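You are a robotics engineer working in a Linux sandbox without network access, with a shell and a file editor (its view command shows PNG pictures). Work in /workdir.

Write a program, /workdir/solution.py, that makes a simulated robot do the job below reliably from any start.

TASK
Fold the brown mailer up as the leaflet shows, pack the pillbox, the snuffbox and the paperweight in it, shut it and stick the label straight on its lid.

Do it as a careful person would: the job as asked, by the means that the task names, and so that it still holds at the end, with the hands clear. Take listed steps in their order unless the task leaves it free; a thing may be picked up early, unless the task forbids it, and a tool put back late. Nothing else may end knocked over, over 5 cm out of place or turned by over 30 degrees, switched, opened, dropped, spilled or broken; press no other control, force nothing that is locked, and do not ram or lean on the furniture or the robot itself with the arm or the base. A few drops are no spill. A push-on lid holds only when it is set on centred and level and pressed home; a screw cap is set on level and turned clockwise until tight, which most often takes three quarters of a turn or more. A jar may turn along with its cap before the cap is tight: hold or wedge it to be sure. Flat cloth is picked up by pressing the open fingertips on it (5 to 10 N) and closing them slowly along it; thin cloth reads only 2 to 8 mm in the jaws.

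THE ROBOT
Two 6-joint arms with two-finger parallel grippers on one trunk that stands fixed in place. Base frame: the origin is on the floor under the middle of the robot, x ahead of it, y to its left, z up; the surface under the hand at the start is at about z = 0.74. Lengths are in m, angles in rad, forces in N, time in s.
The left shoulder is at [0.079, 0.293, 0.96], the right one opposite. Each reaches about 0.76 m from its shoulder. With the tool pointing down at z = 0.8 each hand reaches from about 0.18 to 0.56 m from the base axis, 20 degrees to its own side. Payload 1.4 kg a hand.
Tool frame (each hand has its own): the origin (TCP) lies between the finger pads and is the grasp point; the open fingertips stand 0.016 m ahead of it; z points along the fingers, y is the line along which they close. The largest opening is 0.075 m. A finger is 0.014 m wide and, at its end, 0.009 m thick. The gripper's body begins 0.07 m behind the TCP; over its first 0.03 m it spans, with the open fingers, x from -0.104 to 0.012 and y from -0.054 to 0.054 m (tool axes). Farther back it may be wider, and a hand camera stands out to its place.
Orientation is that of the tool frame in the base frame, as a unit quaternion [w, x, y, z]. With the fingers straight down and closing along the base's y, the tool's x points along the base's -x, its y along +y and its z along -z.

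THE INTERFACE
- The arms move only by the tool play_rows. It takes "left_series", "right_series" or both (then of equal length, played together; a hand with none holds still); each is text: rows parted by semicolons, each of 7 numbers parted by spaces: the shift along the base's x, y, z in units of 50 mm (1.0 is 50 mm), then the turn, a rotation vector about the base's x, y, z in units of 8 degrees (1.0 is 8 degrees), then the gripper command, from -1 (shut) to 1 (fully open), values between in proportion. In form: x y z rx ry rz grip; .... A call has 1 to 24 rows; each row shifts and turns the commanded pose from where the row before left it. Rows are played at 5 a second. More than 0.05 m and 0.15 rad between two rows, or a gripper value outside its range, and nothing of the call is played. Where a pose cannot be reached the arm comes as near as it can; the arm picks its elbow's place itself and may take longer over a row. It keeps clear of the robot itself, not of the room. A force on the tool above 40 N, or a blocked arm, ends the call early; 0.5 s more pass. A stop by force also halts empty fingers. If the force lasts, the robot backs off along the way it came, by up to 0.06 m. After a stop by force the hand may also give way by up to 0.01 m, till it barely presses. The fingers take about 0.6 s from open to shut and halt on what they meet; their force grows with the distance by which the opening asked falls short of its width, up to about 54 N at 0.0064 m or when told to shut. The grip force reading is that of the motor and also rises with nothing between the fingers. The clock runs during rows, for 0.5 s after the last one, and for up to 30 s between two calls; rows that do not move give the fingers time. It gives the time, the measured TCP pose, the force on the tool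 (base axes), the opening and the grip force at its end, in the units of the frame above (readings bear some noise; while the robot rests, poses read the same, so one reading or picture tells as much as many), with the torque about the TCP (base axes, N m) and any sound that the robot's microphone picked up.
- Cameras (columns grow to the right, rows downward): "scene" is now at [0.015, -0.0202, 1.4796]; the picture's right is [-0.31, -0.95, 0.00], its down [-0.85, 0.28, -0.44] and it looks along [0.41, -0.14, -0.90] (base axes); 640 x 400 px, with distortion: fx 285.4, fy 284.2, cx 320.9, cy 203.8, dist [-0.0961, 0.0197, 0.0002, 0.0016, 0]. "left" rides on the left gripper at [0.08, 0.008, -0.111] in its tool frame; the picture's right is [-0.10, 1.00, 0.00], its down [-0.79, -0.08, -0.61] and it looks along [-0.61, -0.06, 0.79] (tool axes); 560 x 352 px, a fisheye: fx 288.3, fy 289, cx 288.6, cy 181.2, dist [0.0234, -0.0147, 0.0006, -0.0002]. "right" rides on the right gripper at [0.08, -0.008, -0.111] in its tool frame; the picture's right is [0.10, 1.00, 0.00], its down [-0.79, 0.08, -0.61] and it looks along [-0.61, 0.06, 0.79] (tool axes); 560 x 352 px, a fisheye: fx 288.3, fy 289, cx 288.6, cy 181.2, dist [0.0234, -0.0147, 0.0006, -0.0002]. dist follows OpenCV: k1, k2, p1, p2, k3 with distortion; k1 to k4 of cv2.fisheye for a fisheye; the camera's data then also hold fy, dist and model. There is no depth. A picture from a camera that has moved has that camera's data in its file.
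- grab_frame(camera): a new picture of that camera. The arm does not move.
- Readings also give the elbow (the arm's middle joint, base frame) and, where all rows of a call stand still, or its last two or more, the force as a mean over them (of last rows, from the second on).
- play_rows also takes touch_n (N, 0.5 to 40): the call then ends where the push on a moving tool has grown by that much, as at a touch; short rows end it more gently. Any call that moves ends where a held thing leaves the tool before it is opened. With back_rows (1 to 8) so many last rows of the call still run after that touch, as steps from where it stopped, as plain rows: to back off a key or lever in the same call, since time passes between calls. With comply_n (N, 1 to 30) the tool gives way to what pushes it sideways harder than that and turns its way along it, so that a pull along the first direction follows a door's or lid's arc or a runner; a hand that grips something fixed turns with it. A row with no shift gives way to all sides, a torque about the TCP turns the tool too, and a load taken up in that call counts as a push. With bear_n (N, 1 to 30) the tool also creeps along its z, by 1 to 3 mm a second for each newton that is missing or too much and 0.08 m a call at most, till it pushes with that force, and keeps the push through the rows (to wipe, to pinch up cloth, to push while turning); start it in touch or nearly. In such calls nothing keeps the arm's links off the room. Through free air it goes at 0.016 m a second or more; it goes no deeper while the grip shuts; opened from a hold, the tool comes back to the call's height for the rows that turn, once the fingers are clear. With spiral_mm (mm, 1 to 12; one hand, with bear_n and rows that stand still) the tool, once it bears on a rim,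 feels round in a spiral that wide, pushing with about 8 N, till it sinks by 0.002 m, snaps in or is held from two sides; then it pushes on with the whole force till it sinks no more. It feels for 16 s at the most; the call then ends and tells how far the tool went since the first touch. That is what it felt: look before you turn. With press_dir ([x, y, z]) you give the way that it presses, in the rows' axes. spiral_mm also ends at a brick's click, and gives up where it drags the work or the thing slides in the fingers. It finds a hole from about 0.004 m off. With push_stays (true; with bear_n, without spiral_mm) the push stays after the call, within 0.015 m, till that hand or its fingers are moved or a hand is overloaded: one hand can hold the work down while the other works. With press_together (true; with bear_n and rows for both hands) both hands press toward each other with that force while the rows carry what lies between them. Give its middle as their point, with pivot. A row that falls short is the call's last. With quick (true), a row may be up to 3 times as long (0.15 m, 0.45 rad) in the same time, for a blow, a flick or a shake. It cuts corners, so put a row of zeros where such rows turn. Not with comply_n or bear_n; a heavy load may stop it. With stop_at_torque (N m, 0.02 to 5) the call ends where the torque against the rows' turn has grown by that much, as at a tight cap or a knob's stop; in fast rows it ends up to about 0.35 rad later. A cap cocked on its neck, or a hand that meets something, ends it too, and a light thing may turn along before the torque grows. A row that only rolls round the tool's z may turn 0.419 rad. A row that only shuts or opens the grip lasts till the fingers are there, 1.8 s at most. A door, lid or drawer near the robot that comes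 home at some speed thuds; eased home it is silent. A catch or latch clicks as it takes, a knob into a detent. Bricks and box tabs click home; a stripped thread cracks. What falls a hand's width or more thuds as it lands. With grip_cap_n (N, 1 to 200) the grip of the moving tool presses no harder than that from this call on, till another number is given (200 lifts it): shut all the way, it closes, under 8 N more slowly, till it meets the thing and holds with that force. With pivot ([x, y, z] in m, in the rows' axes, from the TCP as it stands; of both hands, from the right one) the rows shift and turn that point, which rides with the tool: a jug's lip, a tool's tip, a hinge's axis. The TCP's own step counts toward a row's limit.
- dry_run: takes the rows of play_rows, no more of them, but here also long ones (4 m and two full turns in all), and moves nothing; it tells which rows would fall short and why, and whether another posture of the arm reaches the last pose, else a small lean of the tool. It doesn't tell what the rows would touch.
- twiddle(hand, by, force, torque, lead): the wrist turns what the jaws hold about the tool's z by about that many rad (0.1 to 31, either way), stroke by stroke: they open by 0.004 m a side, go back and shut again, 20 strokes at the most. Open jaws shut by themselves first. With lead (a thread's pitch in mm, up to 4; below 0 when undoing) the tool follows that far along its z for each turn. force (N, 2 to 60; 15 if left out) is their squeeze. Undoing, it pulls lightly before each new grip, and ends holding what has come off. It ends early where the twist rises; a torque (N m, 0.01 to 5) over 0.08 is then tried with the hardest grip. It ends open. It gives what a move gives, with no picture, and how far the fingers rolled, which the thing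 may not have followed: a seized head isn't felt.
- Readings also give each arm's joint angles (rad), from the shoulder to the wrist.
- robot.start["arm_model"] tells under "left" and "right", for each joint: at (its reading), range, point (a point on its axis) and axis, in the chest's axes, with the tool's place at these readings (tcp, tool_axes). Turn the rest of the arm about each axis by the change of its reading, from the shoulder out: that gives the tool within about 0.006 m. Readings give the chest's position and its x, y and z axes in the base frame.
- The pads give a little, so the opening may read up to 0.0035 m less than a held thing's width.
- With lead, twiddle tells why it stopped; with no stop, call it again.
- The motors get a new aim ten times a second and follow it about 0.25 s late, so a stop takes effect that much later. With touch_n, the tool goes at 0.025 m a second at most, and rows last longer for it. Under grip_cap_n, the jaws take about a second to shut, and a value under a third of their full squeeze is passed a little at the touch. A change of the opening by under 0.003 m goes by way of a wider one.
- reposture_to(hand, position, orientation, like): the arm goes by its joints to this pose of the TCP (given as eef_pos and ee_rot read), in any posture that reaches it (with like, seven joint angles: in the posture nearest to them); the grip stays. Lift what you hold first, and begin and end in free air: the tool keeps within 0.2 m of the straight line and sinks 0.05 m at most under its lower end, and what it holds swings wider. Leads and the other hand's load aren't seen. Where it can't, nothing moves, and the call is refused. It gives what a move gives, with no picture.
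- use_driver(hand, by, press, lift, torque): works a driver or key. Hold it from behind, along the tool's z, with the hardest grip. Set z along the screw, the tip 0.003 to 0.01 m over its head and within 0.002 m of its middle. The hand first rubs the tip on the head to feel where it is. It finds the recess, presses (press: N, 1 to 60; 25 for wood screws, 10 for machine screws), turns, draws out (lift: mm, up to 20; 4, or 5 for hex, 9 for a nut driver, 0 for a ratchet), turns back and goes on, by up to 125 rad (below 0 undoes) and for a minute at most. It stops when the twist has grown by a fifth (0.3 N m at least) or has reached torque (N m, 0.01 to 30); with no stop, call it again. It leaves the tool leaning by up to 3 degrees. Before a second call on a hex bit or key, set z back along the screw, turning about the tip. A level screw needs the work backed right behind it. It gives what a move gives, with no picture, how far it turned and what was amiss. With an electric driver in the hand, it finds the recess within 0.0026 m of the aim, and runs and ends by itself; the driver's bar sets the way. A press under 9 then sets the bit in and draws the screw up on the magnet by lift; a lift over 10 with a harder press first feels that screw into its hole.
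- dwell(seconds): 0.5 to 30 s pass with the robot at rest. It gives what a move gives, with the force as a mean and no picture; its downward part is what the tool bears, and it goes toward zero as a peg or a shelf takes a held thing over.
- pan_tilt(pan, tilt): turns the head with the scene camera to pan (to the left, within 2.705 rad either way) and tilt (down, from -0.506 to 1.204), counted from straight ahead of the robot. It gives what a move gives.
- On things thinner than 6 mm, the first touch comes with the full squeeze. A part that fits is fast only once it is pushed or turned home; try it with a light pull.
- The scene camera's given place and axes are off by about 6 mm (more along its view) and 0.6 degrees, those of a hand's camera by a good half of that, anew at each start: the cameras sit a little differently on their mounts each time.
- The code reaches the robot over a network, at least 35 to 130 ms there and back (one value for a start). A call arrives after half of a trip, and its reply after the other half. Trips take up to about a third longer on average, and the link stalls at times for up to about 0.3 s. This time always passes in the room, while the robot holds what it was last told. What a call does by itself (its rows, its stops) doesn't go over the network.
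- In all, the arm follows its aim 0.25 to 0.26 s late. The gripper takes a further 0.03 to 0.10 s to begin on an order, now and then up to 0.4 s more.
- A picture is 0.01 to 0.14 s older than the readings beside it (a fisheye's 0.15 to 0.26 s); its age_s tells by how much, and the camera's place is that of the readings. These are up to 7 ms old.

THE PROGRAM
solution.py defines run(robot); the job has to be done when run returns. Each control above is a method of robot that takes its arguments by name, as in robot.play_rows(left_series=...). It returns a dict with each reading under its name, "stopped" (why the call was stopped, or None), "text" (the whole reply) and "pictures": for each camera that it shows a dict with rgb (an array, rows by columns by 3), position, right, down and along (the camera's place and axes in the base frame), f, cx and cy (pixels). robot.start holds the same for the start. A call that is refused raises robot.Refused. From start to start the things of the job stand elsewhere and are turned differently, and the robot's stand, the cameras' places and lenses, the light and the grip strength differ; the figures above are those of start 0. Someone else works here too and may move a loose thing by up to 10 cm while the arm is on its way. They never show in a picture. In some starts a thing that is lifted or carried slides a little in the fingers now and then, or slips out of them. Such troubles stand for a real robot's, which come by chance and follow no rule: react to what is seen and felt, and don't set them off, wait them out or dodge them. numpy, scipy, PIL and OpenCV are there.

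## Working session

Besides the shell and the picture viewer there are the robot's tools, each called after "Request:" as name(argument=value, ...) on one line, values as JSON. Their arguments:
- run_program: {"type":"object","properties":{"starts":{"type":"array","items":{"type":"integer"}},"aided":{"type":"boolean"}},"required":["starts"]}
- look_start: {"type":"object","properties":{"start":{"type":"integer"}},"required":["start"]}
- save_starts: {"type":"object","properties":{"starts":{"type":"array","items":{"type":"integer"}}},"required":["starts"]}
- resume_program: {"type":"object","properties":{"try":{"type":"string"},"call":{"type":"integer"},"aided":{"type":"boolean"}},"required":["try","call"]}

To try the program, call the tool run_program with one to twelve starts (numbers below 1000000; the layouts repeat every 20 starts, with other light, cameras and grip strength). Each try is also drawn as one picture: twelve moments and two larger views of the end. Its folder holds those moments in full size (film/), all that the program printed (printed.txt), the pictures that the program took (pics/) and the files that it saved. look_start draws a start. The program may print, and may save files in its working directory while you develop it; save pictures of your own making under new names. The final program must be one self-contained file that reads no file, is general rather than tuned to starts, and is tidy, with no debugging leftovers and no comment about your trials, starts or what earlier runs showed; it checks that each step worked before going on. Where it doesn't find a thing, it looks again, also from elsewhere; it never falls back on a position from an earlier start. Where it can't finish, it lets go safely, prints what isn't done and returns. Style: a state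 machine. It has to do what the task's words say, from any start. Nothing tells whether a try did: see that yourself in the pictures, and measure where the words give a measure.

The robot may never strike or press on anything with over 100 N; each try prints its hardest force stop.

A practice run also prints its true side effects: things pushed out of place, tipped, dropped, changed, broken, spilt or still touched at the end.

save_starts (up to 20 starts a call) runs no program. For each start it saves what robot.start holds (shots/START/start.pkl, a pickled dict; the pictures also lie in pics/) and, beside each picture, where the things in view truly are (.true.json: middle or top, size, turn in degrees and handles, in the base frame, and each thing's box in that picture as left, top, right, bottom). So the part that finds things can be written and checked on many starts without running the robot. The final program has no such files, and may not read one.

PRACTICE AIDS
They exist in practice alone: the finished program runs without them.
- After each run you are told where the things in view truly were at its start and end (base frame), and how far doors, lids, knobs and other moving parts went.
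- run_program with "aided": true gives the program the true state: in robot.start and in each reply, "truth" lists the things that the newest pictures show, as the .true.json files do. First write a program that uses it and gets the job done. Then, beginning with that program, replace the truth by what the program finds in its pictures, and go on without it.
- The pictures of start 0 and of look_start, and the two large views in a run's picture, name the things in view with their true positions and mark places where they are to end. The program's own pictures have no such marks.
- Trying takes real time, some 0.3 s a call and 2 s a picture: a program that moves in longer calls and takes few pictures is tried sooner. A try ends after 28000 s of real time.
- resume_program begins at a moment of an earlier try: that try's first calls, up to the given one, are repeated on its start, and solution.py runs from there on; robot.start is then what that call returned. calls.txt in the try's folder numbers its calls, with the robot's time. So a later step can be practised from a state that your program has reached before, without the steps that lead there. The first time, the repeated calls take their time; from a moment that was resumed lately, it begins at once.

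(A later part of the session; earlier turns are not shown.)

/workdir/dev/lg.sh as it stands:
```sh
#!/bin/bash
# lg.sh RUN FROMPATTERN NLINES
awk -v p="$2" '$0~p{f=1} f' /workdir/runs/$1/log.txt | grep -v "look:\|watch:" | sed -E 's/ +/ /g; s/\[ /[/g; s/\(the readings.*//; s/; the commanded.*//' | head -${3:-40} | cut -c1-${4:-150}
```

```bash
cd /workdir; for s in 123 122 128 127; do echo "#### $s"; dev/lg.sh 094_start$s "== fold_wings" 40 170; done
```

```text
#### 123
== fold_wings from call 403 t=816 real=1477: F=88 B=86 lid=3 tuck=-4 LFe=89 LBe=89 Lw=86 Lo=90 Lt=81 Li=98 RFe=89 RBe=89 Rw=1 Ro=90 Rt=85 Ri=94 | (398.0 1.1 0.6)
 418 block_box:5 l[-35 105 28] d[-1 -1 0] g0 | F=88 B=86 lid=3 tuck=-4 Lw=86 Rw=1 | (398.3 0.3 0.8)
 419 fold_wing:11 r[54 114 110] d[1 0 -1] g35 | F=88 B=86 lid=3 tuck=-4 Lw=86 Rw=1 | (398.4 0.4 0.9)
 420 fold_wing:12 r[54 114 109] d[2 0 0] g1 | F=88 B=86 lid=4 tuck=-4 Lw=86 | (398.4 0.2 0.9)
 421 fold_wing:13 r[54 114 109] d[2 0 0] g1 | F=88 B=86 lid=4 tuck=-4 Lw=86 | (398.4 0.3 0.9)
 422 fold_wing:14 r[38 70 116] d[4 -6 -7] g1 | F=88 B=86 lid=1 tuck=-16 Lw=86 Rw=144 | (393.0 -0.0 -2.4) t2
 424 fold_wing:16 r[31 88 110] d[-2 -2 -1] g2 | F=88 B=86 lid=4 tuck=-5 Lw=86 Rw=92 | (398.4 0.7 -0.3)
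 425 fold_wing:17 r[-10 87 143] d[1 1 -1] g23 | F=88 B=86 lid=4 tuck=-5 Lw=86 Rw=86 | (398.3 0.6 -0.3)
 426 unblock_box:1 l[-36 166 77] d[0 -2 1] g0 | F=88 B=86 lid=4 tuck=-5 Lw=86 Rw=86 | (398.4 0.6 -0.3)
 427 fly:3 l[-73 162 221] d[3 -2 -1] g75 r[-71 157 220] d[1 3 0] g74 | F=88 B=86 lid=4 tuck=-5 Lw=86 Rw=86 | (398.4 0.6 -0.3)
 SEEN q342 1.3s F=89 B=85 Lw=84 Rw=86 (397.0 -1.4 0.1) err(-1 -2 0.4) 
== fold_wings from call 417 t=853 real=1546: F=88 B=86 lid=4 tuck=-5 LFe=89 LBe=89 Lw=86 Lo=90 Lt=81 Li=98 RFe=89 RBe=89 Rw=86 Ro=90 Rt=85 Ri=94 | (398.4 0.6 -0.3)
 432 fold_tuck:14 r[60 34 164] d[-1 1 -1] g44 | F=88 B=85 lid=4 tuck=-5 Lw=86 Rw=86 | (398.3 0.6 -0.3)
 433 fold_tuck:15 r[58 34 164] d[0 1 0] g1 | F=88 B=85 lid=5 tuck=1 Lw=86 Rw=86 | (399.3 0.8 -0.3)
 434 fold_tuck:16 r[58 34 164] d[1 1 0] g1 | F=88 B=85 lid=5 tuck=1 Lw=86 Rw=86 | (399.3 0.8 -0.3)
 435 fold_tuck:17 r[51 35 153] d[0 0 4] g1 | F=88 B=84 lid=7 tuck=79 Lw=86 Rw=86 | (399.6 0.6 -0.4)
 437 fold_tuck:19 r[-8 34 140] d[3 1 5] g1 | F=88 B=91 lid=30 tuck=44 Lw=86 Rw=86 | (399.1 0.3 -0.0)
 439 fold_tuck:21 r[51 33 160] d[2 2 2] g1 | F=88 B=91 lid=6 tuck=44 Lw=86 Rw=86 | (407.0 3.1 -0.0) t5
 440 fold_tuck:22 r[52 33 160] d[1 2 1] g30 | F=88 B=91 lid=9 tuck=42 Lw=86 Rw=86 | (408.0 1.9 2.3)
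 441 fold_tuck:23 r[8 34 204] d[0 1 0] g30 | F=88 B=91 lid=10 tuck=37 Lw=86 Rw=86 | (407.1 1.4 1.8)
 442 fly:3 l[-72 161 220] d[2 -1 0] g75 r[-70 158 219] d[0 2 1] g74 | F=88 B=91 lid=10 tuck=37 Lw=86 Rw=86 | (407.0 1.4 1.8)
 SEEN q350 2.3s F=89 B=90 lid=10 tuck=109 Lw=85 Rw=86 (405.9 -0.4 2.1) err(-1 -2 0.3) tuck 109/36
== fold_tuck from call 431 t=884 real=1603: F=88 B=91 lid=10 tuck=37 LFe=89 LBe=89 Lw=86 Lo=90 Lt=82 Li=98 RFe=89 RBe=89 Rw=86 Ro=90 Rt=85 Ri=94 | (407.0 1.4 1.8)
 447 wedge_tuck:11 r[22 3 153] d[1 2 -3] g46 | F=88 B=90 lid=7 tuck=41 Lw=86 Rw=86 | (407.3 1.4 2.0)
 448 wedge_tuck:12 r[33 9 125] d[-21 -4 6] g35 | F=88 B=89 lid=6 tuck=40 Lw=86 Rw=86 | (408.0 1.4 1.8)
 FELT [0 134 31 46]
 FELT [0 134 31 46]
 FELT [0 134 31 46]
 FELT [0 134 31 46]
 449 lower_lid:15 r[5 8 109] d[3 -3 4] g35 | F=88 B=90 lid=24 tuck=43 Lw=86 Rw=86 | (407.7 1.4 2.0)
 FELT [26 134 34 46]
 FELT [16 142 38 54]
 FELT [35 123 28 39]
 FELT [5 148 40 60]
 FELT [-7 153 40 64]
 FELT [-18 158 38 65]
 GLANCE (405.9 -0.4 2.1) -> (405.8 0.7 2.3) true (407.7 1.4 2.0)
Traceback (most recent call last):
 File "solution.py", line 2606, in run
 nxt=job.step(state)
#### 122
== fold_wings from call 410 t=853 real=1504: F=89 B=88 tuck=-3 LFe=89 LBe=89 Lw=86 Lo=90 Lt=82 Li=98 RFe=89 RBe=89 Rw=1 Ro=90 Rt=81 Ri=98 | (397.4 -2.0 0.3)
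 425 block_box:5 l[-37 104 28] d[1 0 0] g0 | F=89 B=88 tuck=-3 Lw=86 Rw=1 | (398.1 -3.4 0.6)
 426 fold_wing:11 r[54 114 110] d[0 0 0] g35 | F=89 B=88 tuck=-3 Lw=86 Rw=1 | (398.0 -3.4 0.6)
 427 fold_wing:12 r[54 115 109] d[0 -1 0] g2 | F=89 B=88 lid=2 tuck=-3 Lw=86 Rw=1 | (398.3 -3.4 0.9)
 428 fold_wing:13 r[54 114 110] d[0 0 0] g2 | F=89 B=88 lid=2 tuck=-3 Lw=86 | (398.3 -3.4 0.9)
 429 fold_wing:14 r[36 70 117] d[6 -6 -8] g2 | F=89 B=88 lid=-1 tuck=-15 Lw=86 Rw=144 | (392.1 -4.9 -3.1) t2
 431 fold_wing:16 r[29 89 111] d[-1 -3 -1] g1 | F=89 B=88 lid=1 tuck=-5 Lw=86 Rw=92 | (397.6 -3.6 -0.9)
 432 fold_wing:17 r[-10 88 143] d[0 1 0] g24 | F=89 B=88 lid=1 tuck=-5 Lw=86 Rw=86 | (397.7 -3.7 -0.9)
 433 unblock_box:1 l[-35 165 79] d[-1 -1 -1] g0 | F=89 B=88 lid=1 tuck=-5 Lw=86 Rw=86 | (397.6 -3.6 -0.9)
 434 fly:3 l[-73 159 220] d[3 1 0] g74 r[-70 159 220] d[0 1 0] g74 | F=89 B=88 lid=1 tuck=-5 Lw=86 Rw=86 | (397.6 -3.6 -0.9)
 SEEN q312 1.6s F=89 B=88 Lw=84 Rw=85 (397.9 -4.4 -1.1) err(0 -1 -0.2) 
== fold_wings from call 424 t=892 real=1578: F=89 B=88 lid=1 tuck=-5 LFe=89 LBe=89 Lw=86 Lo=90 Lt=82 Li=97 RFe=89 RBe=89 Rw=86 Ro=90 Rt=81 Ri=98 | (397.6 -3.6 -0.9)
 439 fold_tuck:14 r[56 36 164] d[-1 -1 0] g43 | F=89 B=87 lid=1 tuck=-5 Lw=86 Rw=86 | (397.7 -3.6 -0.9)
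 440 fold_tuck:15 r[54 37 163] d[1 -2 1] g1 | F=89 B=87 lid=3 tuck=2 Lw=86 Rw=86 | (398.8 -3.7 -1.0)
 441 fold_tuck:16 r[54 37 163] d[1 -2 1] g1 | F=89 B=87 lid=3 tuck=2 Lw=86 Rw=86 | (398.8 -3.7 -1.0)
 442 fold_tuck:17 r[50 38 155] d[-1 -3 3] g1 | F=89 B=87 lid=3 tuck=79 Lw=86 Rw=86 | (399.0 -3.7 -1.2)
 444 fold_tuck:19 r[-8 37 140] d[2 -2 5] g1 | F=89 B=91 lid=31 tuck=42 Lw=86 Rw=86 | (398.7 -3.9 -1.0)
 446 fold_tuck:21 r[48 36 159] d[2 -1 2] g1 | F=89 B=90 lid=6 tuck=43 Lw=86 Rw=86 | (402.9 -2.4 -0.6) t2
 447 fold_tuck:22 r[49 36 160] d[1 -1 1] g30 | F=89 B=88 lid=10 tuck=42 Lw=86 Rw=86 | (402.0 -2.6 -0.1)
 448 fold_tuck:23 r[6 35 206] d[-1 0 -2] g30 | F=89 B=88 lid=10 tuck=39 Lw=86 Rw=86 | (401.8 -2.7 -0.4)
 449 fly:3 l[-72 158 220] d[2 2 0] g74 r[-70 161 220] d[0 -1 0] g74 | F=89 B=88 lid=10 tuck=39 Lw=86 Rw=86 | (401.6 -2.7 -0.3)
 SEEN q325 1.4s F=89 B=88 lid=11 tuck=37 Lw=84 Rw=86 (401.7 -3.4 -0.8) err(0 -1 -0.5) 
== fold_tuck from call 438 t=924 real=1635: F=89 B=88 lid=10 tuck=39 LFe=89 LBe=89 Lw=86 Lo=90 Lt=82 Li=97 RFe=89 RBe=89 Rw=86 Ro=90 Rt=81 Ri=98 | (401.6 -2.7 -0.3)
 454 wedge_tuck:11 r[41 6 193] d[1 -1 0] g63 | F=89 B=88 lid=10 tuck=39 Lw=86 Rw=86 | (401.8 -2.7 -0.4)
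 455 wedge_tuck:12 r[15 6 141] d[-1 -1 -10] g35 | F=89 B=88 lid=37 tuck=55 Lw=86 Rw=86 | (405.1 -2.4 0.6)
 FELT [12 98 14 32]
 456 wedge_tuck:19 r[20 7 135] d[-6 -2 -4] g30 | F=89 B=88 lid=44 tuck=51 Lw=87 Rw=87 | (421.8 -2.0 5.6)
 FELT [11 117 21 31]
 FELT [11 117 21 31]
 FELT [11 117 21 31]
 457 lower_lid:15 r[-20 20 101] d[26 -15 26] g30 | F=89 B=91 lid=61 tuck=48 Lw=88 Rw=88 | (421.3 -2.8 5.6)
 FELT [51 108 28 19]
 FELT [44 130 37 26]
 FELT [56 71 18 17]
 FELT [35 141 44 36]
 FELT [24 147 50 46]
 FELT [10 151 54 56]
 GLANCE (401.7 -3.4 -0.8) -> (418.7 -3.5 4.0) true (421.3 -2.9 5.7)
Traceback (most recent call last):
 File "solution.py", line 2606, in run
#### 128
== fold_wings from call 424 t=893 real=1563: F=89 B=85 lid=1 tuck=-1 LFe=89 LBe=89 Lw=85 Lo=90 Lt=82 Li=97 RFe=89 RBe=89 Ro=90 Rt=81 Ri=98 | (395.3 1.4 2.2)
 439 block_box:5 l[-36 104 29] d[0 0 -1] g0 | F=89 B=85 lid=1 tuck=-1 Lw=85 | (396.3 0.6 2.7)
 440 fold_wing:11 r[58 112 108] d[2 2 1] g35 | F=89 B=85 lid=1 tuck=-1 Lw=85 | (396.3 0.6 2.6)
 441 fold_wing:12 r[58 113 107] d[2 1 2] g1 | F=89 B=85 lid=5 tuck=-1 Lw=85 | (396.9 0.2 2.9)
 442 fold_wing:13 r[58 113 107] d[2 1 2] g1 | F=89 B=85 lid=5 tuck=-1 Lw=85 | (396.9 0.2 2.9)
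 443 fold_wing:14 r[39 73 115] d[8 -10 -6] g2 | F=89 B=85 tuck=-14 Lw=85 Rw=143 | (389.9 -1.8 -2.3) t2
 445 fold_wing:16 r[35 90 109] d[-2 -4 0] g1 | F=89 B=84 lid=4 tuck=-1 Lw=85 Rw=92 | (396.6 0.4 0.9)
 446 fold_wing:17 r[-5 88 140] d[1 0 2] g23 | F=89 B=84 lid=4 tuck=-1 Lw=85 Rw=85 | (396.4 0.3 0.9)
 447 unblock_box:1 l[-35 164 79] d[-1 0 -1] g0 | F=89 B=84 tuck=-1 Lw=85 Rw=85 | (396.4 0.4 0.9)
 448 fly:3 l[-71 159 220] d[1 1 0] g74 r[-72 162 220] d[2 -2 0] g74 | F=89 B=84 tuck=-1 Lw=85 Rw=85 | (396.4 0.4 0.9)
 SEEN q326 1.0s F=89 B=84 Lw=84 Rw=85 (392.1 0.9 0.6) err(-4 1 -0.3) 
== fold_wings from call 438 t=932 real=1631: F=89 B=84 tuck=-1 LFe=89 LBe=89 Lw=85 Lo=90 Lt=82 Li=97 RFe=89 RBe=89 Rw=85 Ro=90 Rt=81 Ri=98 | (396.4 0.4 0.9)
 453 fold_tuck:14 r[63 35 164] d[0 0 -1] g44 | F=89 B=84 tuck=-1 Lw=85 Rw=85 | (396.4 0.3 0.9)
 454 fold_tuck:15 r[64 35 165] d[0 0 -2] g2 | F=89 B=84 lid=2 tuck=3 Lw=85 Rw=85 | (397.2 0.4 0.9)
 455 fold_tuck:16 r[65 36 165] d[0 -1 -1] g2 | F=89 B=84 lid=2 tuck=3 Lw=85 Rw=85 | (397.2 0.4 0.9)
 456 fold_tuck:17 r[57 36 154] d[-1 -1 3] g2 | F=89 B=83 lid=4 tuck=83 Lw=85 Rw=85 | (397.9 0.6 0.6)
 458 fold_tuck:19 r[-7 36 142] d[2 -1 3] g2 | F=89 B=91 lid=29 tuck=45 Lw=85 Rw=85 | (397.0 0.1 1.2)
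 460 fold_tuck:21 r[58 35 161] d[0 0 0] g2 | F=89 B=83 lid=6 tuck=48 Lw=85 Rw=85 | (400.8 2.9 0.8)
 461 fold_tuck:22 r[58 34 161] d[0 1 0] g29 | F=89 B=83 lid=10 tuck=47 Lw=85 Rw=85 | (400.8 2.9 0.8)
 462 fold_tuck:23 r[12 35 203] d[1 0 0] g29 | F=89 B=83 lid=10 tuck=47 Lw=85 Rw=85 | (400.8 2.9 0.8)
 463 fly:3 l[-71 158 220] d[1 2 0] g74 r[-70 162 220] d[0 -2 0] g74 | F=89 B=83 lid=10 tuck=47 Lw=85 Rw=85 | (400.7 2.8 0.8)
 SEEN q331 1.6s F=89 B=83 lid=11 tuck=46 Lw=84 Rw=86 (397.1 3.9 0.5) err(-4 1 -0.3) 
== fold_tuck from call 452 t=965 real=1686: F=89 B=83 lid=10 tuck=47 LFe=89 LBe=89 Lw=85 Lo=90 Lt=83 Li=96 RFe=89 RBe=89 Rw=85 Ro=90 Rt=82 Ri=98 | (400.7 2.8 0.8)
 468 wedge_tuck:11 r[53 6 190] d[2 -1 2] g62 | F=89 B=83 lid=10 tuck=47 Lw=85 Rw=85 | (400.8 2.9 0.8)
 469 wedge_tuck:12 r[25 6 133] d[-6 -1 0] g34 | F=89 B=83 lid=26 tuck=115 Lw=85 Rw=85 | (401.0 2.9 0.7)
 FELT [6 118 25 36]
 FELT [6 118 25 36]
 FELT [6 118 25 36]
 FELT [6 118 25 36]
 470 lower_lid:15 r[-16 6 109] d[21 -1 14] g35 | F=89 B=91 lid=43 tuck=107 Lw=87 Rw=87 | (401.0 2.9 0.7)
 FELT [42 103 27 26]
 FELT [34 121 34 33]
 FELT [48 77 19 24]
 FELT [25 132 40 41]
 FELT [14 140 44 50]
 FELT [1 145 46 57]
 GLANCE (397.1 3.9 0.5) -> (396.3 4.8 0.5) true (401.0 2.9 0.7)
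Traceback (most recent call last):
 File "solution.py", line 2606, in run
 nxt=job.step(state)
#### 127
== fold_wings from call 428 t=854 real=1560: F=89 B=89 tuck=-4 LFe=89 LBe=89 Lw=86 Lo=90 Lt=86 Li=93 RFe=89 RBe=89 Ro=90 Rt=84 Ri=95 | (387.0 1.8 1.8)
 443 block_box:5 l[-37 104 28] d[1 0 0] g0 | F=89 B=89 tuck=-4 Lw=86 | (387.7 0.4 2.1)
 444 fold_wing:11 r[54 113 109] d[-1 1 0] g35 | F=89 B=89 tuck=-4 Lw=86 | (387.7 0.4 2.1)
 445 fold_wing:12 r[53 114 108] d[0 0 1] g2 | F=89 B=89 lid=1 tuck=-4 Lw=86 | (387.8 0.3 2.2)
 446 fold_wing:13 r[53 114 108] d[0 0 1] g1 | F=89 B=89 lid=1 tuck=-4 Lw=86 | (387.8 0.3 2.2)
 447 fold_wing:14 r[34 71 117] d[6 -8 -7] g2 | F=89 B=89 lid=-2 tuck=-16 Lw=86 Rw=143 | (380.9 -1.5 -2.3) t3
 449 fold_wing:16 r[28 91 109] d[-2 -5 0] g2 | F=89 B=89 lid=1 tuck=-5 Lw=86 Rw=91 | (386.6 0.0 0.3)
 450 fold_wing:17 r[-11 89 143] d[0 -1 0] g24 | F=89 B=89 lid=1 tuck=-5 Lw=86 Rw=85 | (386.7 -0.2 0.3)
 451 unblock_box:1 l[-36 163 79] d[0 1 -1] g0 | F=89 B=89 lid=1 tuck=-5 Lw=86 Rw=85 | (386.6 -0.2 0.3)
 452 fly:3 l[-71 159 221] d[1 1 -1] g74 r[-69 160 220] d[-1 0 0] g74 | F=89 B=89 lid=1 tuck=-5 Lw=86 Rw=85 | (386.6 -0.2 0.3)
 SEEN q335 1.0s F=88 B=88 Lw=84 Rw=86 (395.7 -1.5 -0.2) err(9 -1 -0.5) 
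== fold_wings from call 442 t=892 real=1628: F=89 B=89 lid=1 tuck=-5 LFe=89 LBe=89 Lw=86 Lo=90 Lt=86 Li=93 RFe=89 RBe=89 Rw=85 Ro=90 Rt=84 Ri=95 | (386.6 -0.2 0.3)
 457 fold_tuck:14 r[56 35 165] d[-1 0 -1] g43 | F=89 B=88 lid=1 tuck=-5 Lw=86 Rw=85 | (386.7 -0.1 0.2)
 458 fold_tuck:15 r[54 37 163] d[1 -2 1] g2 | F=89 B=88 lid=3 tuck=1 Lw=86 Rw=85 | (388.3 -0.2 0.4)
 459 fold_tuck:16 r[54 37 163] d[1 -2 1] g2 | F=89 B=88 lid=3 Lw=86 Rw=85 | (388.3 -0.2 0.4)
 460 fold_tuck:17 r[48 38 153] d[-1 -3 4] g2 | F=89 B=88 lid=3 tuck=79 Lw=86 Rw=85 | (388.9 0.1 0.0)
 462 fold_tuck:19 r[-7 36 140] d[1 -1 6] g2 | F=89 B=91 lid=30 tuck=44 Lw=86 Rw=85 | (388.7 0.0 0.2)
 464 fold_tuck:21 r[49 36 159] d[1 -1 3] g2 | F=89 B=91 lid=6 tuck=42 Lw=86 Rw=85 | (394.2 1.8 0.9) t3
 465 fold_tuck:22 r[49 36 159] d[1 -1 2] g29 | F=89 B=91 lid=10 tuck=41 Lw=86 Rw=85 | (398.9 1.9 1.1)
 466 fold_tuck:23 r[5 35 204] d[-1 0 -1] g29 | F=89 B=91 lid=10 tuck=40 Lw=86 Rw=85 | (398.3 1.9 1.0)
 467 fly:3 l[-71 158 220] d[1 2 0] g74 r[-70 160 219] d[0 0 1] g74 | F=89 B=91 lid=10 tuck=40 Lw=86 Rw=85 | (398.4 1.8 0.9)
 SEEN q352 2.2s F=89 B=91 lid=9 tuck=121 Lw=85 Rw=86 (407.6 0.6 0.7) err(9 -1 -0.2) tuck 121/39
== fold_tuck from call 456 t=921 real=1679: F=89 B=91 lid=10 tuck=40 LFe=89 LBe=89 Lw=86 Lo=90 Lt=86 Li=93 RFe=89 RBe=89 Rw=85 Ro=90 Rt=84 Ri=95 | (398.4 1.8 0.9)
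 472 wedge_tuck:11 r[23 5 148] d[2 0 -1] g42 | F=89 B=90 lid=8 tuck=40 Lw=86 Rw=85 | (398.7 1.9 0.9)
 473 wedge_tuck:12 r[34 13 123] d[-21 -8 7] g36 | F=89 B=87 lid=4 tuck=43 Lw=86 Rw=85 | (395.0 1.6 0.6)
 FELT [-1 135 33 48]
 FELT [-1 135 33 48]
 FELT [-1 135 33 48]
 FELT [-1 135 33 48]
 474 lower_lid:15 r[5 13 107] d[4 -8 5] g35 | F=89 B=88 lid=25 tuck=46 Lw=86 Rw=85 | (394.1 1.4 0.6)
 FELT [27 135 35 47]
 FELT [17 143 40 55]
 FELT [36 123 29 39]
 FELT [6 149 42 61]
 FELT [-6 154 42 66]
 FELT [-18 158 39 67]
 GLANCE (407.6 0.6 0.7) -> (402.7 1.3 0.4) true (394.1 1.4 0.6)
Traceback (most recent call last):
 File "solution.py", line 2606, in run
 nxt=job.step(state)
```

```bash
cd /workdir; for d in runs/093_start*; do s=$(basename $d); echo "#### $s"; dev/lg.sh $s "== fold_tuck" 400 170 | awk '/== shut_lid/{print; exit} {print}' | grep -v "FELT\|fly:\|seat_lid" | sed -E 's/Lw=[0-9]+ Rw=[0-9]+//; s/LFe.*Ri=[0-9]+//' | cut -c1-125 | head -22; done
```

```text
#### 093_start120
#### 093_start121
== fold_tuck from call 417 t=854 real=1338: F=89 B=86 lid=1 tuck=46  | (394.0 50.0 2.4)
 431 wedge_tuck:11 r[66 3 195] d[0 2 0] g62 | F=89 B=86 lid=1 tuck=46  | (394.1 50.1 2.4)
 432 wedge_tuck:12 r[39 5 133] d[-12 0 4] g33 | F=89 B=86 lid=6 tuck=129  | (394.1 50.1 2.4)
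 433 lower_lid:15 r[-7 9 104] d[14 -4 16] g35 | F=89 B=91 lid=30 tuck=137  | (387.0 46.9 1.2)
 GLANCE (395.4 51.1 2.0) -> (388.0 48.3 0.9) true (387.0 46.9 1.2)
 436 lower_lid:15 r[-32 13 82] d[9 -6 15] g34 | F=89 B=91 lid=54 tuck=136  | (378.0 42.3 -1.2)
 GLANCE (395.4 51.1 2.0) -> (379.3 44.0 -1.4) true (378.0 42.3 -1.2)
 439 lower_lid:15 r[-46 15 69] d[-1 -5 1] g34 | F=89 B=91 lid=65 tuck=136  | (371.0 39.1 -3.6)
 GLANCE (395.4 51.1 2.0) -> (391.9 40.4 -3.5) true (371.0 39.1 -3.6)
 446 close_lid:14 r[-52 12 108] d[0 -1 1] g46 | F=89 B=91 lid=92 tuck=88  | (387.2 53.0 -2.3)
 SEEN q332 3.9s F=88 B=91 lid=88 tuck=87 (389.0 54.2 -2.7) err(2 1 -0.4) lid 87/91
 GAPE 0
== shut_lid from call 430 t=893 real=1409: F=89 B=91 lid=92 tuck=88  | (387.3 52.9 -2.3)
#### 093_start122
== fold_tuck from call 436 t=905 real=1427: F=89 B=86 lid=1 tuck=45  | (401.0 -3.8 -1.2)
 450 wedge_tuck:11 r[68 5 197] d[-2 0 -2] g62 | F=89 B=86 lid=1 tuck=45  | (401.1 -3.9 -1.2)
 451 wedge_tuck:12 r[40 6 134] d[-14 -1 3] g35 | F=89 B=86 lid=4 tuck=128  | (401.1 -3.9 -1.2)
 452 lower_lid:15 r[-5 10 107] d[10 -5 14] g38 | F=89 B=91 lid=24 tuck=133  | (392.2 -5.0 -2.9)
 GLANCE (401.3 -4.4 -1.5) -> (391.6 -5.6 -3.3) true (387.8 -4.9 -3.2)
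 455 lower_lid:15 r[-31 13 88] d[4 -7 9] g33 | F=89 B=91 lid=40 tuck=141  | (371.9 -7.9 -4.5)
 GLANCE (401.3 -4.4 -1.5) -> (401.3 -4.4 -1.5) true (371.9 -7.9 -4.5)
 [call 458] stopped in row 3 (right hand): the held thing left the tool
 461 lower_lid:15 r[-31 11 68] d[-1 -6 2] g38 | F=89 B=91 lid=48 tuck=133  | (366.4 -8.1 -6.4)
 461 lower_lid:15 r[-31 11 68] d[-1 -6 2] g38 | F=89 B=91 lid=48 tuck=133  | (366.4 -8.1 -6.4)
 GLANCE (401.3 -4.4 -1.5) -> (401.3 -4.4 -1.5) true (364.7 -7.1 -6.2)
 MOVED brown mailer 21 mm [0.386, -0.004, 0.741] -91.0 0 call 464
 MOVED pillbox 20 mm [0.389, -0.069, 0.754] 105.0 0 call 464
 MOVED snuffbox 22 mm [0.377, -0.004, 0.754] 85.0 0 call 464
 MOVED paperweight 20 mm [0.398, 0.052, 0.754] -56.0 0 call 464
 [call 464] stopped in row 10 (right hand): the held thing left the tool
 [call 468] stopped in row 14 (right hand): the arm was blocked
 MOVED brown mailer 35 mm [0.336, -0.014, 0.743] -91.0 1 call 473
 MOVED pillbox 40 mm [0.339, -0.079, 0.756] 106.0 1 call 473
 MOVED snuffbox 36 mm [0.328, -0.015, 0.755] 85.0 1 call 473
 MOVED paperweight 33 mm [0.35, 0.042, 0.755] -55.0 1 call 473
 473 close_lid:14 r[-50 11 102] d[3 -6 7] g49 | F=89 B=91 lid=14 tuck=92  | (336.0 -13.5 -0.6) t1
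#### 093_start123
== fold_tuck from call 450 t=902 real=1419: F=88 B=85 lid=1 tuck=46  | (399.4 -1.6 -0.3)
 464 wedge_tuck:11 r[68 4 193] d[-1 1 2] g62 | F=88 B=85 lid=1 tuck=46  | (399.3 -1.6 -0.3)
 465 wedge_tuck:12 r[42 5 132] d[-14 0 5] g33 | F=88 B=85 lid=4 tuck=131  | (399.3 -1.6 -0.3)
 466 lower_lid:15 r[-3 13 103] d[10 -8 16] g35 | F=88 B=91 lid=14 tuck=139  | (380.1 -5.3 -3.0)
 GLANCE (398.6 -3.3 0.1) -> (378.6 -5.8 -2.5) true (380.1 -5.3 -3.0)
 MOVED pillbox 20 mm [0.378, -0.081, 0.754] -92.0 0 call 469
 469 lower_lid:15 r[-40 16 83] d[5 -9 14] g35 | F=88 B=91 lid=41 tuck=138  | (361.7 -9.8 -4.9)
 GLANCE (398.6 -3.3 0.1) -> (398.6 -3.3 0.1) true (361.7 -9.8 -4.9)
 472 lower_lid:15 r[-28 11 66] d[-2 -6 4] g35 | F=88 B=91 lid=47 tuck=139  | (362.9 -8.9 -4.4)
 GLANCE (398.6 -3.3 0.1) -> (398.6 -3.3 0.1) true (362.9 -8.9 -4.4)
 MOVED pillbox 25 mm [0.405, -0.076, 0.754] -87.0 0 call 475
 MOVED snuffbox 21 mm [0.372, -0.009, 0.754] 89.0 0 call 475
 [call 475] stopped in row 10 (right hand): the held thing left the tool
 MOVED brown mailer 66 mm [0.311, -0.023, 0.749] -89.0 3 call 482
 MOVED pillbox 64 mm [0.341, -0.091, 0.764] -85.0 3 call 482
 MOVED snuffbox 66 mm [0.312, -0.025, 0.762] 91.0 3 call 482
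 MOVED paperweight 67 mm [0.34, 0.038, 0.759] -131.0 3 call 482
 482 close_lid:14 r[-56 19 93] d[9 -14 16] g47 | F=88 B=91 lid=9 tuck=107  | (311.6 -22.1 0.9) t3
 MOVED brown mailer 70 mm [0.304, -0.093, 0.741] -119.0 0 call 483
 MOVED pillbox 89 mm [0.29, -0.164, 0.754] -122.0 0 call 483
 MOVED snuffbox 69 mm [0.307, -0.094, 0.754] 57.0 0 call 483
 MOVED paperweight 94 mm [0.36, -0.054, 0.754] -163.0 0 call 483
#### 093_start125
== fold_tuck from call 456 t=922 real=1439: F=89 B=85 lid=3 tuck=44  | (387.0 3.7 0.6)
 470 wedge_tuck:11 r[64 5 194] d[2 0 1] g61 | F=89 B=85 lid=3 tuck=44  | (387.0 3.9 0.7)
 471 wedge_tuck:12 r[37 5 133] d[-11 0 4] g32 | F=89 B=85 lid=9 tuck=130  | (387.0 3.9 0.7)
 472 lower_lid:15 r[-5 7 108] d[12 -2 13] g38 | F=89 B=91 lid=30 tuck=131  | (383.8 2.4 0.3)
 GLANCE (397.4 -3.3 0.8) -> (393.3 -4.4 0.5) true (382.0 2.4 0.1)
 475 lower_lid:15 r[-30 12 82] d[10 -6 16] g33 | F=89 B=91 lid=55 tuck=137  | (373.3 -1.9 -2.1)
 GLANCE (397.4 -3.3 0.8) -> (382.6 -8.1 -2.1) true (373.3 -1.8 -2.1)
 478 lower_lid:15 r[-44 12 71] d[-1 -4 -1] g33 | F=88 B=91 lid=64 tuck=135  | (366.3 -4.0 -4.6)
 GLANCE (397.4 -3.3 0.8) -> (388.4 -10.9 -3.7) true (366.2 -4.0 -4.6)
 485 close_lid:14 r[-58 8 109] d[1 1 0] g46 | F=90 B=91 lid=92 tuck=88  | (375.0 6.3 -6.2)
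 SEEN q346 2.1s F=89 B=90 lid=90 tuck=86 (385.3 -0.4 -6.2) err(10 -7 0.0) 
 GAPE 0
== shut_lid from call 469 t=964 real=1519: F=90 B=91 lid=92 tuck=88  | (374.9 6.2 -6.2)
#### 093_start128
== fold_tuck from call 425 t=903 real=1396: F=89 B=83 lid=4 tuck=45  | (395.6 0.4 1.5)
 439 wedge_tuck:11 r[67 5 195] d[1 0 0] g62 | F=89 B=83 lid=4 tuck=45  | (395.6 0.4 1.5)
 440 wedge_tuck:12 r[40 6 133] d[-14 -1 4] g33 | F=89 B=84 lid=9 tuck=126  | (395.7 0.4 1.5)
 MOVED brown mailer 30 mm [0.366, -0.007, 0.741] -89.0 0 call 441
 MOVED pillbox 32 mm [0.374, -0.066, 0.754] 102.0 0 call 441
 MOVED snuffbox 26 mm [0.356, -0.006, 0.754] 93.0 0 call 441
 MOVED paperweight 26 mm [0.37, 0.055, 0.754] -157.0 0 call 441
 441 lower_lid:15 r[-10 16 99] d[16 -11 22] g35 | F=89 B=91 lid=13 tuck=138  | (366.0 -6.6 0.6)
 GLANCE (391.3 1.1 1.1) -> (391.3 1.1 1.1) true (366.0 -6.7 0.6)
 [call 444] stopped in row 8 (right hand): the held thing left the tool
 447 lower_lid:15 r[-28 12 68] d[-3 -7 2] g48 | F=89 B=91 lid=46 tuck=105  | (366.2 -5.6 0.4)
 447 lower_lid:15 r[-28 12 68] d[-3 -7 2] g48 | F=89 B=91 lid=46 tuck=105  | (366.2 -5.6 0.4)
 GLANCE (391.3 1.1 1.1) -> (391.3 1.1 1.1) true (366.3 -5.6 0.3)
 MOVED brown mailer 49 mm [0.324, -0.017, 0.748] -89.0 4 call 454
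 MOVED pillbox 51 mm [0.33, -0.076, 0.763] 102.0 4 call 454
 MOVED snuffbox 50 mm [0.313, -0.016, 0.76] 92.0 4 call 454
 MOVED paperweight 50 mm [0.327, 0.046, 0.76] -157.0 4 call 454
 454 close_lid:14 r[-52 17 95] d[5 -12 14] g47 | F=89 B=91 lid=8 tuck=95  | (322.0 -16.1 1.2) t4
 MOVED brown mailer 121 mm [0.309, -0.137, 0.741] -126.0 0 call 455
 MOVED pillbox 105 mm [0.28, -0.168, 0.754] 64.0 0 call 455
 MOVED snuffbox 95 mm [0.304, -0.111, 0.754] 56.0 0 call 455
 MOVED paperweight 124 mm [0.345, -0.077, 0.754] 153.0 0 call 455
#### 093_start129
#### 093_start131
== fold_tuck from call 435 t=880 real=1369: F=88 B=86 lid=1 tuck=45  | (408.6 -0.6 -0.3)
 449 wedge_tuck:11 r[64 4 194] d[0 1 1] g62 | F=88 B=86 lid=1 tuck=45  | (408.6 -0.6 -0.4)
 450 wedge_tuck:12 r[39 4 132] d[-13 1 4] g34 | F=88 B=86 lid=6 tuck=128  | (408.7 -0.6 -0.4)
 451 lower_lid:15 r[-5 7 105] d[11 -2 14] g35 | F=88 B=91 lid=33 tuck=132  | (406.1 -2.8 -1.2)
 GLANCE (392.0 -0.8 -0.5) -> (388.6 -1.7 -1.1) true (406.1 -2.7 -1.2)
 454 lower_lid:15 r[-30 12 79] d[11 -6 17] g35 | F=88 B=91 lid=57 tuck=131  | (396.6 -7.8 -2.7)
 GLANCE (392.0 -0.8 -0.5) -> (379.5 -7.2 -2.7) true (396.6 -7.8 -2.7)
 [call 457] stopped in row 5 (right hand): the held thing left the tool
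 460 lower_lid:15 r[-44 13 69] d[1 -3 1] g34 | F=88 B=91 lid=68 tuck=124  | (392.3 -9.9 -4.4)
 460 lower_lid:15 r[-44 13 69] d[1 -3 1] g34 | F=88 B=91 lid=68 tuck=124  | (392.3 -9.9 -4.4)
 GLANCE (392.0 -0.8 -0.5) -> (375.5 -9.0 -4.5) true (392.3 -9.9 -4.4)
 467 close_lid:14 r[-63 12 109] d[-1 -1 0] g46 | F=90 B=91 lid=92 tuck=88  | (391.3 -10.1 -5.1)
 SEEN q353 2.3s F=89 B=91 lid=89 tuck=86 (374.8 -10.3 -5.2) err(-17 -0 -0.1) 
 GAPE 0
== shut_lid from call 448 t=922 real=1443: F=90 B=91 lid=92 tuck=88  | (391.3 -10.1 -5.0)
#### 093_start132
== fold_tuck from call 462 t=923 real=1464: F=89 B=85 lid=1 tuck=46  | (395.3 34.9 2.8)
 476 wedge_tuck:11 r[70 4 196] d[-2 1 -1] g62 | F=89 B=85 lid=1 tuck=46  | (395.3 35.0 2.8)
 477 wedge_tuck:12 r[40 6 131] d[-14 -1 6] g35 | F=89 B=85 lid=6 tuck=129  | (395.4 34.9 2.7)
 478 lower_lid:15 r[-4 9 103] d[11 -4 14] g35 | F=89 B=91 lid=32 tuck=134  | (392.0 32.6 2.5)
 GLANCE (396.8 24.7 3.1) -> (393.1 22.6 2.8) true (392.0 32.6 2.5)
 481 lower_lid:15 r[-27 14 79] d[9 -7 15] g35 | F=89 B=91 lid=56 tuck=134  | (385.6 28.0 0.9)
 GLANCE (396.8 24.7 3.1) -> (386.5 17.9 1.1) true (385.6 28.0 0.9)
 [call 484] stopped in row 5 (right hand): the held thing left the tool
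 487 lower_lid:15 r[-39 13 68] d[-1 -2 1] g34 | F=90 B=91 lid=67 tuck=128  | (383.0 27.8 -0.6)
 487 lower_lid:15 r[-39 13 68] d[-1 -2 1] g34 | F=90 B=91 lid=67 tuck=128  | (383.0 27.8 -0.6)
 GLANCE (396.8 24.7 3.1) -> (384.2 18.0 -0.2) true (383.0 27.8 -0.6)
 494 close_lid:14 r[-62 10 108] d[1 -2 1] g46 | F=89 B=91 lid=92 tuck=88  | (381.4 27.2 -2.7)
 SEEN q356 2.3s F=89 B=91 lid=91 tuck=85 (383.3 17.5 -2.1) err(2 -10 0.5) 
 GAPE 0
== shut_lid from call 475 t=965 real=1543: F=89 B=91 lid=92 tuck=88  | (381.4 27.4 -2.6)
#### 093_start133
== fold_tuck from call 429 t=886 real=1411: F=89 B=83 lid=9 tuck=43  | (389.3 2.9 3.0)
 443 wedge_tuck:11 r[58 6 193] d[3 -1 1] g62 | F=89 B=83 lid=9 tuck=43  | (389.1 3.0 3.1)
 444 wedge_tuck:12 r[26 9 129] d[-5 -4 5] g35 | F=89 B=83 lid=23 tuck=119  | (389.2 3.0 3.3)
 445 lower_lid:15 r[-13 9 108] d[20 -4 12] g35 | F=89 B=91 lid=41 tuck=113  | (389.2 3.0 3.1)
 GLANCE (389.9 4.6 2.7) -> (389.5 5.1 2.7) true (389.2 3.0 3.1)
 [call 448] stopped in row 8 (right hand): the held thing left the tool
 451 lower_lid:15 r[-28 1 73] d[1 4 -5] g34 | F=87 B=91 lid=67 tuck=102  | (403.9 10.8 2.3)
 451 lower_lid:15 r[-28 1 73] d[1 4 -5] g34 | F=87 B=91 lid=67 tuck=102  | (403.9 10.8 2.3)
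 GLANCE (389.9 4.6 2.7) -> (403.5 13.2 2.1) true (404.0 10.9 2.4)
 458 close_lid:14 r[-32 0 108] d[-2 -3 1] g46 | F=91 B=88 lid=94 tuck=85  | (404.7 10.8 1.5)
 SEEN q362 2.4s F=90 B=88 lid=86 tuck=82 (405.4 12.6 1.4) err(1 2 -0.1) lid 86/94
 GAPE -1
== shut_lid from call 442 t=927 real=1482: F=91 B=88 lid=94 tuck=85  | (404.6 10.6 1.5)
#### 093_start134
== fold_tuck from call 426 t=860 real=1369: F=89 B=86 lid=1 tuck=46  | (407.3 27.7 2.6)
 440 wedge_tuck:11 r[69 7 194] d[-2 -2 0] g62 | F=89 B=86 lid=1 tuck=46  | (407.3 27.7 2.6)
 441 wedge_tuck:12 r[39 10 132] d[-12 -5 5] g34 | F=89 B=86 lid=6 tuck=128  | (407.3 27.7 2.6)
 442 lower_lid:15 r[-4 11 106] d[10 -6 13] g35 | F=89 B=91 lid=32 tuck=131  | (406.3 27.1 2.6)
 GLANCE (399.4 13.0 1.9) -> (398.0 12.2 2.0) true (406.3 27.1 2.6)
 445 lower_lid:15 r[-26 15 80] d[9 -9 15] g35 | F=89 B=91 lid=56 tuck=131  | (401.8 22.9 1.7)
 GLANCE (399.4 13.0 1.9) -> (393.5 8.0 1.1) true (401.8 22.9 1.7)
 [call 448] stopped in row 5 (right hand): the held thing left the tool
 451 lower_lid:15 r[-36 13 69] d[0 -4 1] g35 | F=89 B=91 lid=68 tuck=126  | (400.0 22.9 0.6)
 451 lower_lid:15 r[-36 13 69] d[0 -4 1] g35 | F=89 B=91 lid=68 tuck=126  | (400.0 22.9 0.6)
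 GLANCE (399.4 13.0 1.9) -> (391.5 8.4 0.0) true (400.0 23.0 0.7)
 458 close_lid:14 r[-55 9 107] d[-1 -1 1] g46 | F=90 B=91 lid=92 tuck=88  | (400.3 23.6 -0.3)
 SEEN q352 2.4s F=88 B=90 lid=88 tuck=86 (392.8 9.5 -0.9) err(-8 -14 -0.6) lid 88/91
 GAPE 0
== shut_lid from call 439 t=900 real=1438: F=90 B=91 lid=92 tuck=88  | (400.5 23.6 -0.3)
#### 093_start137
== fold_tuck from call 426 t=886 real=1383: F=89 B=86 lid=1 tuck=45  | (397.7 2.4 1.6)
 440 wedge_tuck:11 r[62 4 194] d[2 1 1] g61 | F=89 B=86 lid=1 tuck=45  | (397.7 2.4 1.6)
 441 wedge_tuck:12 r[36 6 134] d[-11 -1 3] g35 | F=89 B=86 lid=7 tuck=124  | (397.8 2.4 1.7)
 442 lower_lid:15 r[-9 7 109] d[14 -2 12] g35 | F=89 B=91 lid=34 tuck=125  | (395.3 1.0 1.5)
 GLANCE (395.6 -0.5 1.7) -> (392.4 -1.6 1.7) true (395.3 1.0 1.5)
 445 lower_lid:15 r[-33 13 80] d[12 -7 17] g35 | F=89 B=91 lid=60 tuck=123  | (390.3 -4.3 0.9)
 GLANCE (395.6 -0.5 1.7) -> (387.3 -7.1 0.9) true (390.3 -4.3 0.9)
 [call 448] stopped in row 5 (right hand): the held thing left the tool
 451 lower_lid:15 r[-40 11 73] d[0 0 -3] g35 | F=88 B=91 lid=66 tuck=118  | (391.3 -3.3 0.4)
 451 lower_lid:15 r[-40 11 73] d[0 0 -3] g35 | F=88 B=91 lid=66 tuck=118  | (391.3 -3.3 0.4)
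 GLANCE (395.6 -0.5 1.7) -> (388.8 -5.9 0.5) true (391.3 -3.3 0.4)
 458 close_lid:14 r[-57 11 108] d[2 -1 1] g46 | F=89 B=91 lid=91 tuck=88  | (394.2 -2.6 0.4)
 SEEN q348 2.0s F=88 B=91 lid=87 tuck=87 (393.0 -4.4 0.5) err(-1 -2 0.1) lid 86/91
 GAPE 0
== shut_lid from call 439 t=928 real=1464: F=89 B=91 lid=91 tuck=88  | (394.4 -2.5 0.3)
```

```bash
cd /workdir; cat src/e_moves.py; diff dev/src_093/h_lid.py src/h_lid.py
```

```text
# ------------------------------------------------------------ basic moves

class Side:
    """The mailer's frame as one hand sees it, in mm: u towards the lid, w out to that hand's side, z up.

    An attitude is (yaw, lean along u, lean along w), in degrees; yaw 90 has the hand's camera outwards.
    A fourth angle, if given, pitches the hand so placed towards the lid.
    """

    def __init__(self, box, hand):
        self.box, self.hand, self.sign = box, hand, SIDE[hand]

    def pose(self, point, att):
        yaw, ahead, out, pitch = (*att, 0)[:4]
        axes = attitude(-self.sign * yaw, np.hypot(ahead, out), np.degrees(np.arctan2(self.sign * out, ahead)))
        return self.box * Pose(np.multiply(point, (MM, self.sign * MM, MM)), about(EY, pitch) @ axes)

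    def vector(self, parts):
        return self.box.R @ np.multiply(parts, (1, self.sign, 1))

    def wrench(self, push, lever=(0, 0, 0)):
        """Force and torque at the tip point for a push that acts `lever` away from it."""
        return np.r_[self.vector(push), np.cross(self.vector(lever) * MM, self.vector(push))]

    def leg(self, point, att, push=(0, 0, 0), gap=None):
        return Leg(self.pose(point, att), None if gap is None else gap * MM, self.wrench(push))

    def reach(self, att, direction):
        """How far the shut, rounded fingertips stand out from the tip point in this direction."""
        x, y, z = self.pose((0, 0, 0), att).R.T @ self.vector(direction)
        return 2 * abs(x) + 4.5 * abs(y) + 3 * (1 - z)

    def local(self, point):
        return self.box.local(point) * (1, self.sign, 1) / MM


def tilted(yaw, lean):
    """The attitude of a hand that leans towards its camera, so that its two fingertips stay level."""
    return yaw, -lean * cosd(yaw), lean * sind(yaw)


def hold_down(rig, side, point, att, force=24.0, gap=0, height=70):
    """Press on the card with the fingertips."""
    point, push = np.array(point, float), -force * EZ if np.isscalar(force) else force
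    rows = rig.swing(side.hand, side.pose(point + height * EZ, att), gap * MM)
    rows += rig.line(side.hand, [side.leg(point + 12 * EZ, att)], after=rows[-1])
    rows += rig.line(side.hand, [side.leg(point, att), side.leg(point, att, push)], 0.04, after=rows[-1])
    return rig.play({side.hand: rows})


def let_up(rig, hand, shift):
    """Rows that take the push off and draw the hand back."""
    return rig.line(hand, [Leg(None, push=NO_PUSH), rig.aimed(hand).shifted(shift)], 0.12)


def stroke(rig, hand, legs, speed=0.06, spin=35.0):
    """Move one hand through legs while the other, if it holds the card down, takes up its sideways push."""
    rows = {hand: rig.line(hand, legs, speed, spin)}
    holder, before = rig.row[OTHER[hand]], rig.row[hand].push[:3]
    if holder.push[2] < -5:
        lever = rig.aimed(hand).p - rig.aimed(OTHER[hand]).p
        change = [row.push[:3] - before for row in rows[hand]]
        rows[OTHER[hand]] = [holder._replace(push=holder.push - np.r_[0.35 * c[:2], 0, 0, 0, 0.45 * np.cross(lever, c)[2]]) for c in change]
    return rig.play(rows)


DRAG_FOLLOWS = 0.82
FLAT_HOLDS = [((u, 80, CARD), (8, ahead, 10)) for ahead in (0, -10, 10) for u in (80, 115, 45, 15)]
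STRIP_HOLDS = [((-22, 188, CARD), (yaw, ahead, 14)) for ahead in (0, 8, -8) for yaw in (8, 20)]


def drag_blank(rig, box, goal, holds):
    """Press on the card with both hands and draw it to the goal. It slips, so the hands go a little farther.

    Each hand takes the first of the holds, each a point and an attitude, that leaves it room.
    """
    step, above, legs = box.step_to(goal) / DRAG_FOLLOWS, {}, {}
    count = 1 + int(abs(step[5]) / 0.15)
    for hand in HANDS:
        way = [Side(box.nudged(step * k / count), hand) for k in range(count + 1)]
        point, att = max(holds, key=lambda hold: min(0.04, rig.room(hand, [way[0].pose(*hold), way[-1].pose(*hold)])))
        above[hand] = rig.swing(hand, way[0].pose(point + 70 * EZ, att), 0)
        stops = [side.leg(point, att, -7 * EZ) for side in way]
        rubs = [np.r_[3.5 * unit(b.pose.p - a.pose.p + 1e-9), 0, 0, 0] for a, b in zip(stops, stops[1:])]
        legs[hand] = [way[0].leg(point + 10 * EZ, att), way[0].leg(point, att), stops[0]]
        legs[hand] += [stop._replace(push=stop.push + rub) for stop, rub in zip(stops, rubs[:1] + rubs)]
        legs[hand] += [stops[-1], Leg(None, push=NO_PUSH), way[-1].pose(point + 15 * EZ, att), way[-1].pose(np.add(point, (-15, 25, 60)), att)]
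    rig.play(above)
    return rig.play(rig.together(legs, 0.06))


def slide_box(rig, box, goal, lean=16):
    """Clamp the box between the hands by its side walls and slide it to the goal. The hands lean outwards."""
    step, legs, above = box.step_to(goal), {}, {}
    count, wall = 1 + int(abs(step[5]) / 0.15), np.array([0, 100, 32])
    for hand in HANDS:
        way = [Side(box.nudged(step * k / count), hand) for k in range(count + 1)]
        first, last = way[0], way[-1]
        att = max(((yaw, ahead, lean) for ahead in (0, -8, 8, -15, 15, -24, 24) for yaw in (8, 0, 16, -10)),
                  key=lambda att: min(0.03, rig.room(hand, [side.pose(wall + off, att) for side in (first, last) for off in ((0, 5, 0), (0, 20, 65))])))
        above[hand] = rig.swing(hand, first.pose(wall + (0, 15, 71), att), 0)
        clamps = [side.leg(wall + 5 * EY, att, -5 * EY) for side in way]
        rubs = [np.r_[1.5 * unit(b.pose.p - a.pose.p + 1e-9), 0, 0, 0] for a, b in zip(clamps, clamps[1:])]
        legs[hand] = [first.leg(wall + (0, 15, 11), att), first.leg(wall + 13 * EY, att), clamps[0]]
        legs[hand] += [clamp._replace(push=clamp.push + rub) for clamp, rub in zip(clamps, rubs[:1] + rubs)]
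        legs[hand] += [clamps[-1], *(last.leg(wall + way_out, att) for way_out in ((0, 8, 1), (0, 18, 5), (0, 20, 61)))]
    rig.play(above)
    return rig.play(rig.together(legs, 0.05))
9a10
> LID_DIP = [(8, 80, (1, -7)), (18, 78, (0, -7)), (28, 75, (0, -6))]
58,64c59,68
<     """Pinch the tuck down to its hinge and bend it forwards."""
<     hinge = Flap((WALL_U, 35, CARD / 2), EX, TUCK_U - WALL_U).point(back)
<     tuck, first = Flap(hinge, EZ, 8, -EX), back - 90
< 
<     def leg(angle, gap, radius=8, give=0.0):
<         push = np.array([2.5, 0, -6]) * (gap == 0) * np.clip(angle / 15, 0, 1) * give
<         return side.leg(tuck.point(angle, radius), (90, 0, 22, -angle), push, gap)
---
>     """Pinch the tuck down to its hinge and bend it forwards; then dip the lid by it, to break the lid's crease in."""
>     upright = Flap((WALL_U, 35, CARD / 2), EX, TUCK_U - WALL_U).point(back)
>     lid = Flap(Flap((WALL_U, 35, CARD / 2), EX, LID_U - WALL_U).point(SQUARE_BACK), EX, LID_LENGTH)
>     first = back - 90
> 
>     def leg(angle, gap, radius=8, push=(0, 0), hinge=upright):
>         return side.leg(Flap(hinge, EZ, radius, -EX).point(angle), (90, 0, 22, -angle), (push[0], 0, push[1]), gap)
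> 
>     def dip(dipped, angle, push):
>         return leg(angle, 0, push=push, hinge=lid.point(SQUARE_BACK + dipped))
71c75
<     rig.move(side.hand, [leg(angle, 0, give=1) for angle in (20, 40, 60, 80)], spin=30)
---
>     rig.move(side.hand, [leg(angle, 0, push=(2.5, -6)) for angle in (20, 40, 60, 80)], spin=30)
73c77,79
<     rig.move(side.hand, [leg(60, 0, give=0.4), leg(45, 0)], spin=30)
---
>     rig.move(side.hand, [dip(*key) for key in LID_DIP], 0.04, 30)
>     rig.robot.dwell(seconds=2)
>     rig.move(side.hand, [dip(15, 61, (0.5, -3)), leg(47, 0)], 0.04, 30)
75c81
<     rig.move(side.hand, [leg(45, 30, 70)])
---
>     rig.move(side.hand, [leg(47, 30, 70)])
134c140
<     The box may slide meanwhile; `locate` finds it, given the angles of lid and tuck.
---
>     The box may slide meanwhile; `locate` finds it, given its last pose and the angles of lid and tuck.
147c153,156
<                 side = Side(locate({'back': SQUARE_BACK, 'lid': feel_lid(rig, side)[0], 'tuck': tuck + 6}), 'right')
---
>                 box = locate(side.box, lambda box: {'back': SQUARE_BACK, 'lid': feel_lid(rig, Side(box, 'right'))[0], 'tuck': tuck + 6})
>                 if box is None:
>                     return None
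>                 side = Side(box, 'right')
176,177c185,188
<         rig.move('right', [Leg(None, 0.062, NO_PUSH)])
<     rows = {'right': let_up(rig, 'right', 0.06 * EZ)}
---
>         rig.move('right', [Leg(None, OPENING, NO_PUSH)])
>     hand = rig.aimed('right')
>     way_up = [Leg(None, push=NO_PUSH), hand.shifted(0.008 * EZ), Leg(hand.shifted(0.025 * EZ), OPENING), hand.shifted((TABLE_Z + 0.185 - hand.p[2]) * EZ)]
>     rows = {'right': rig.line('right', way_up)}
```

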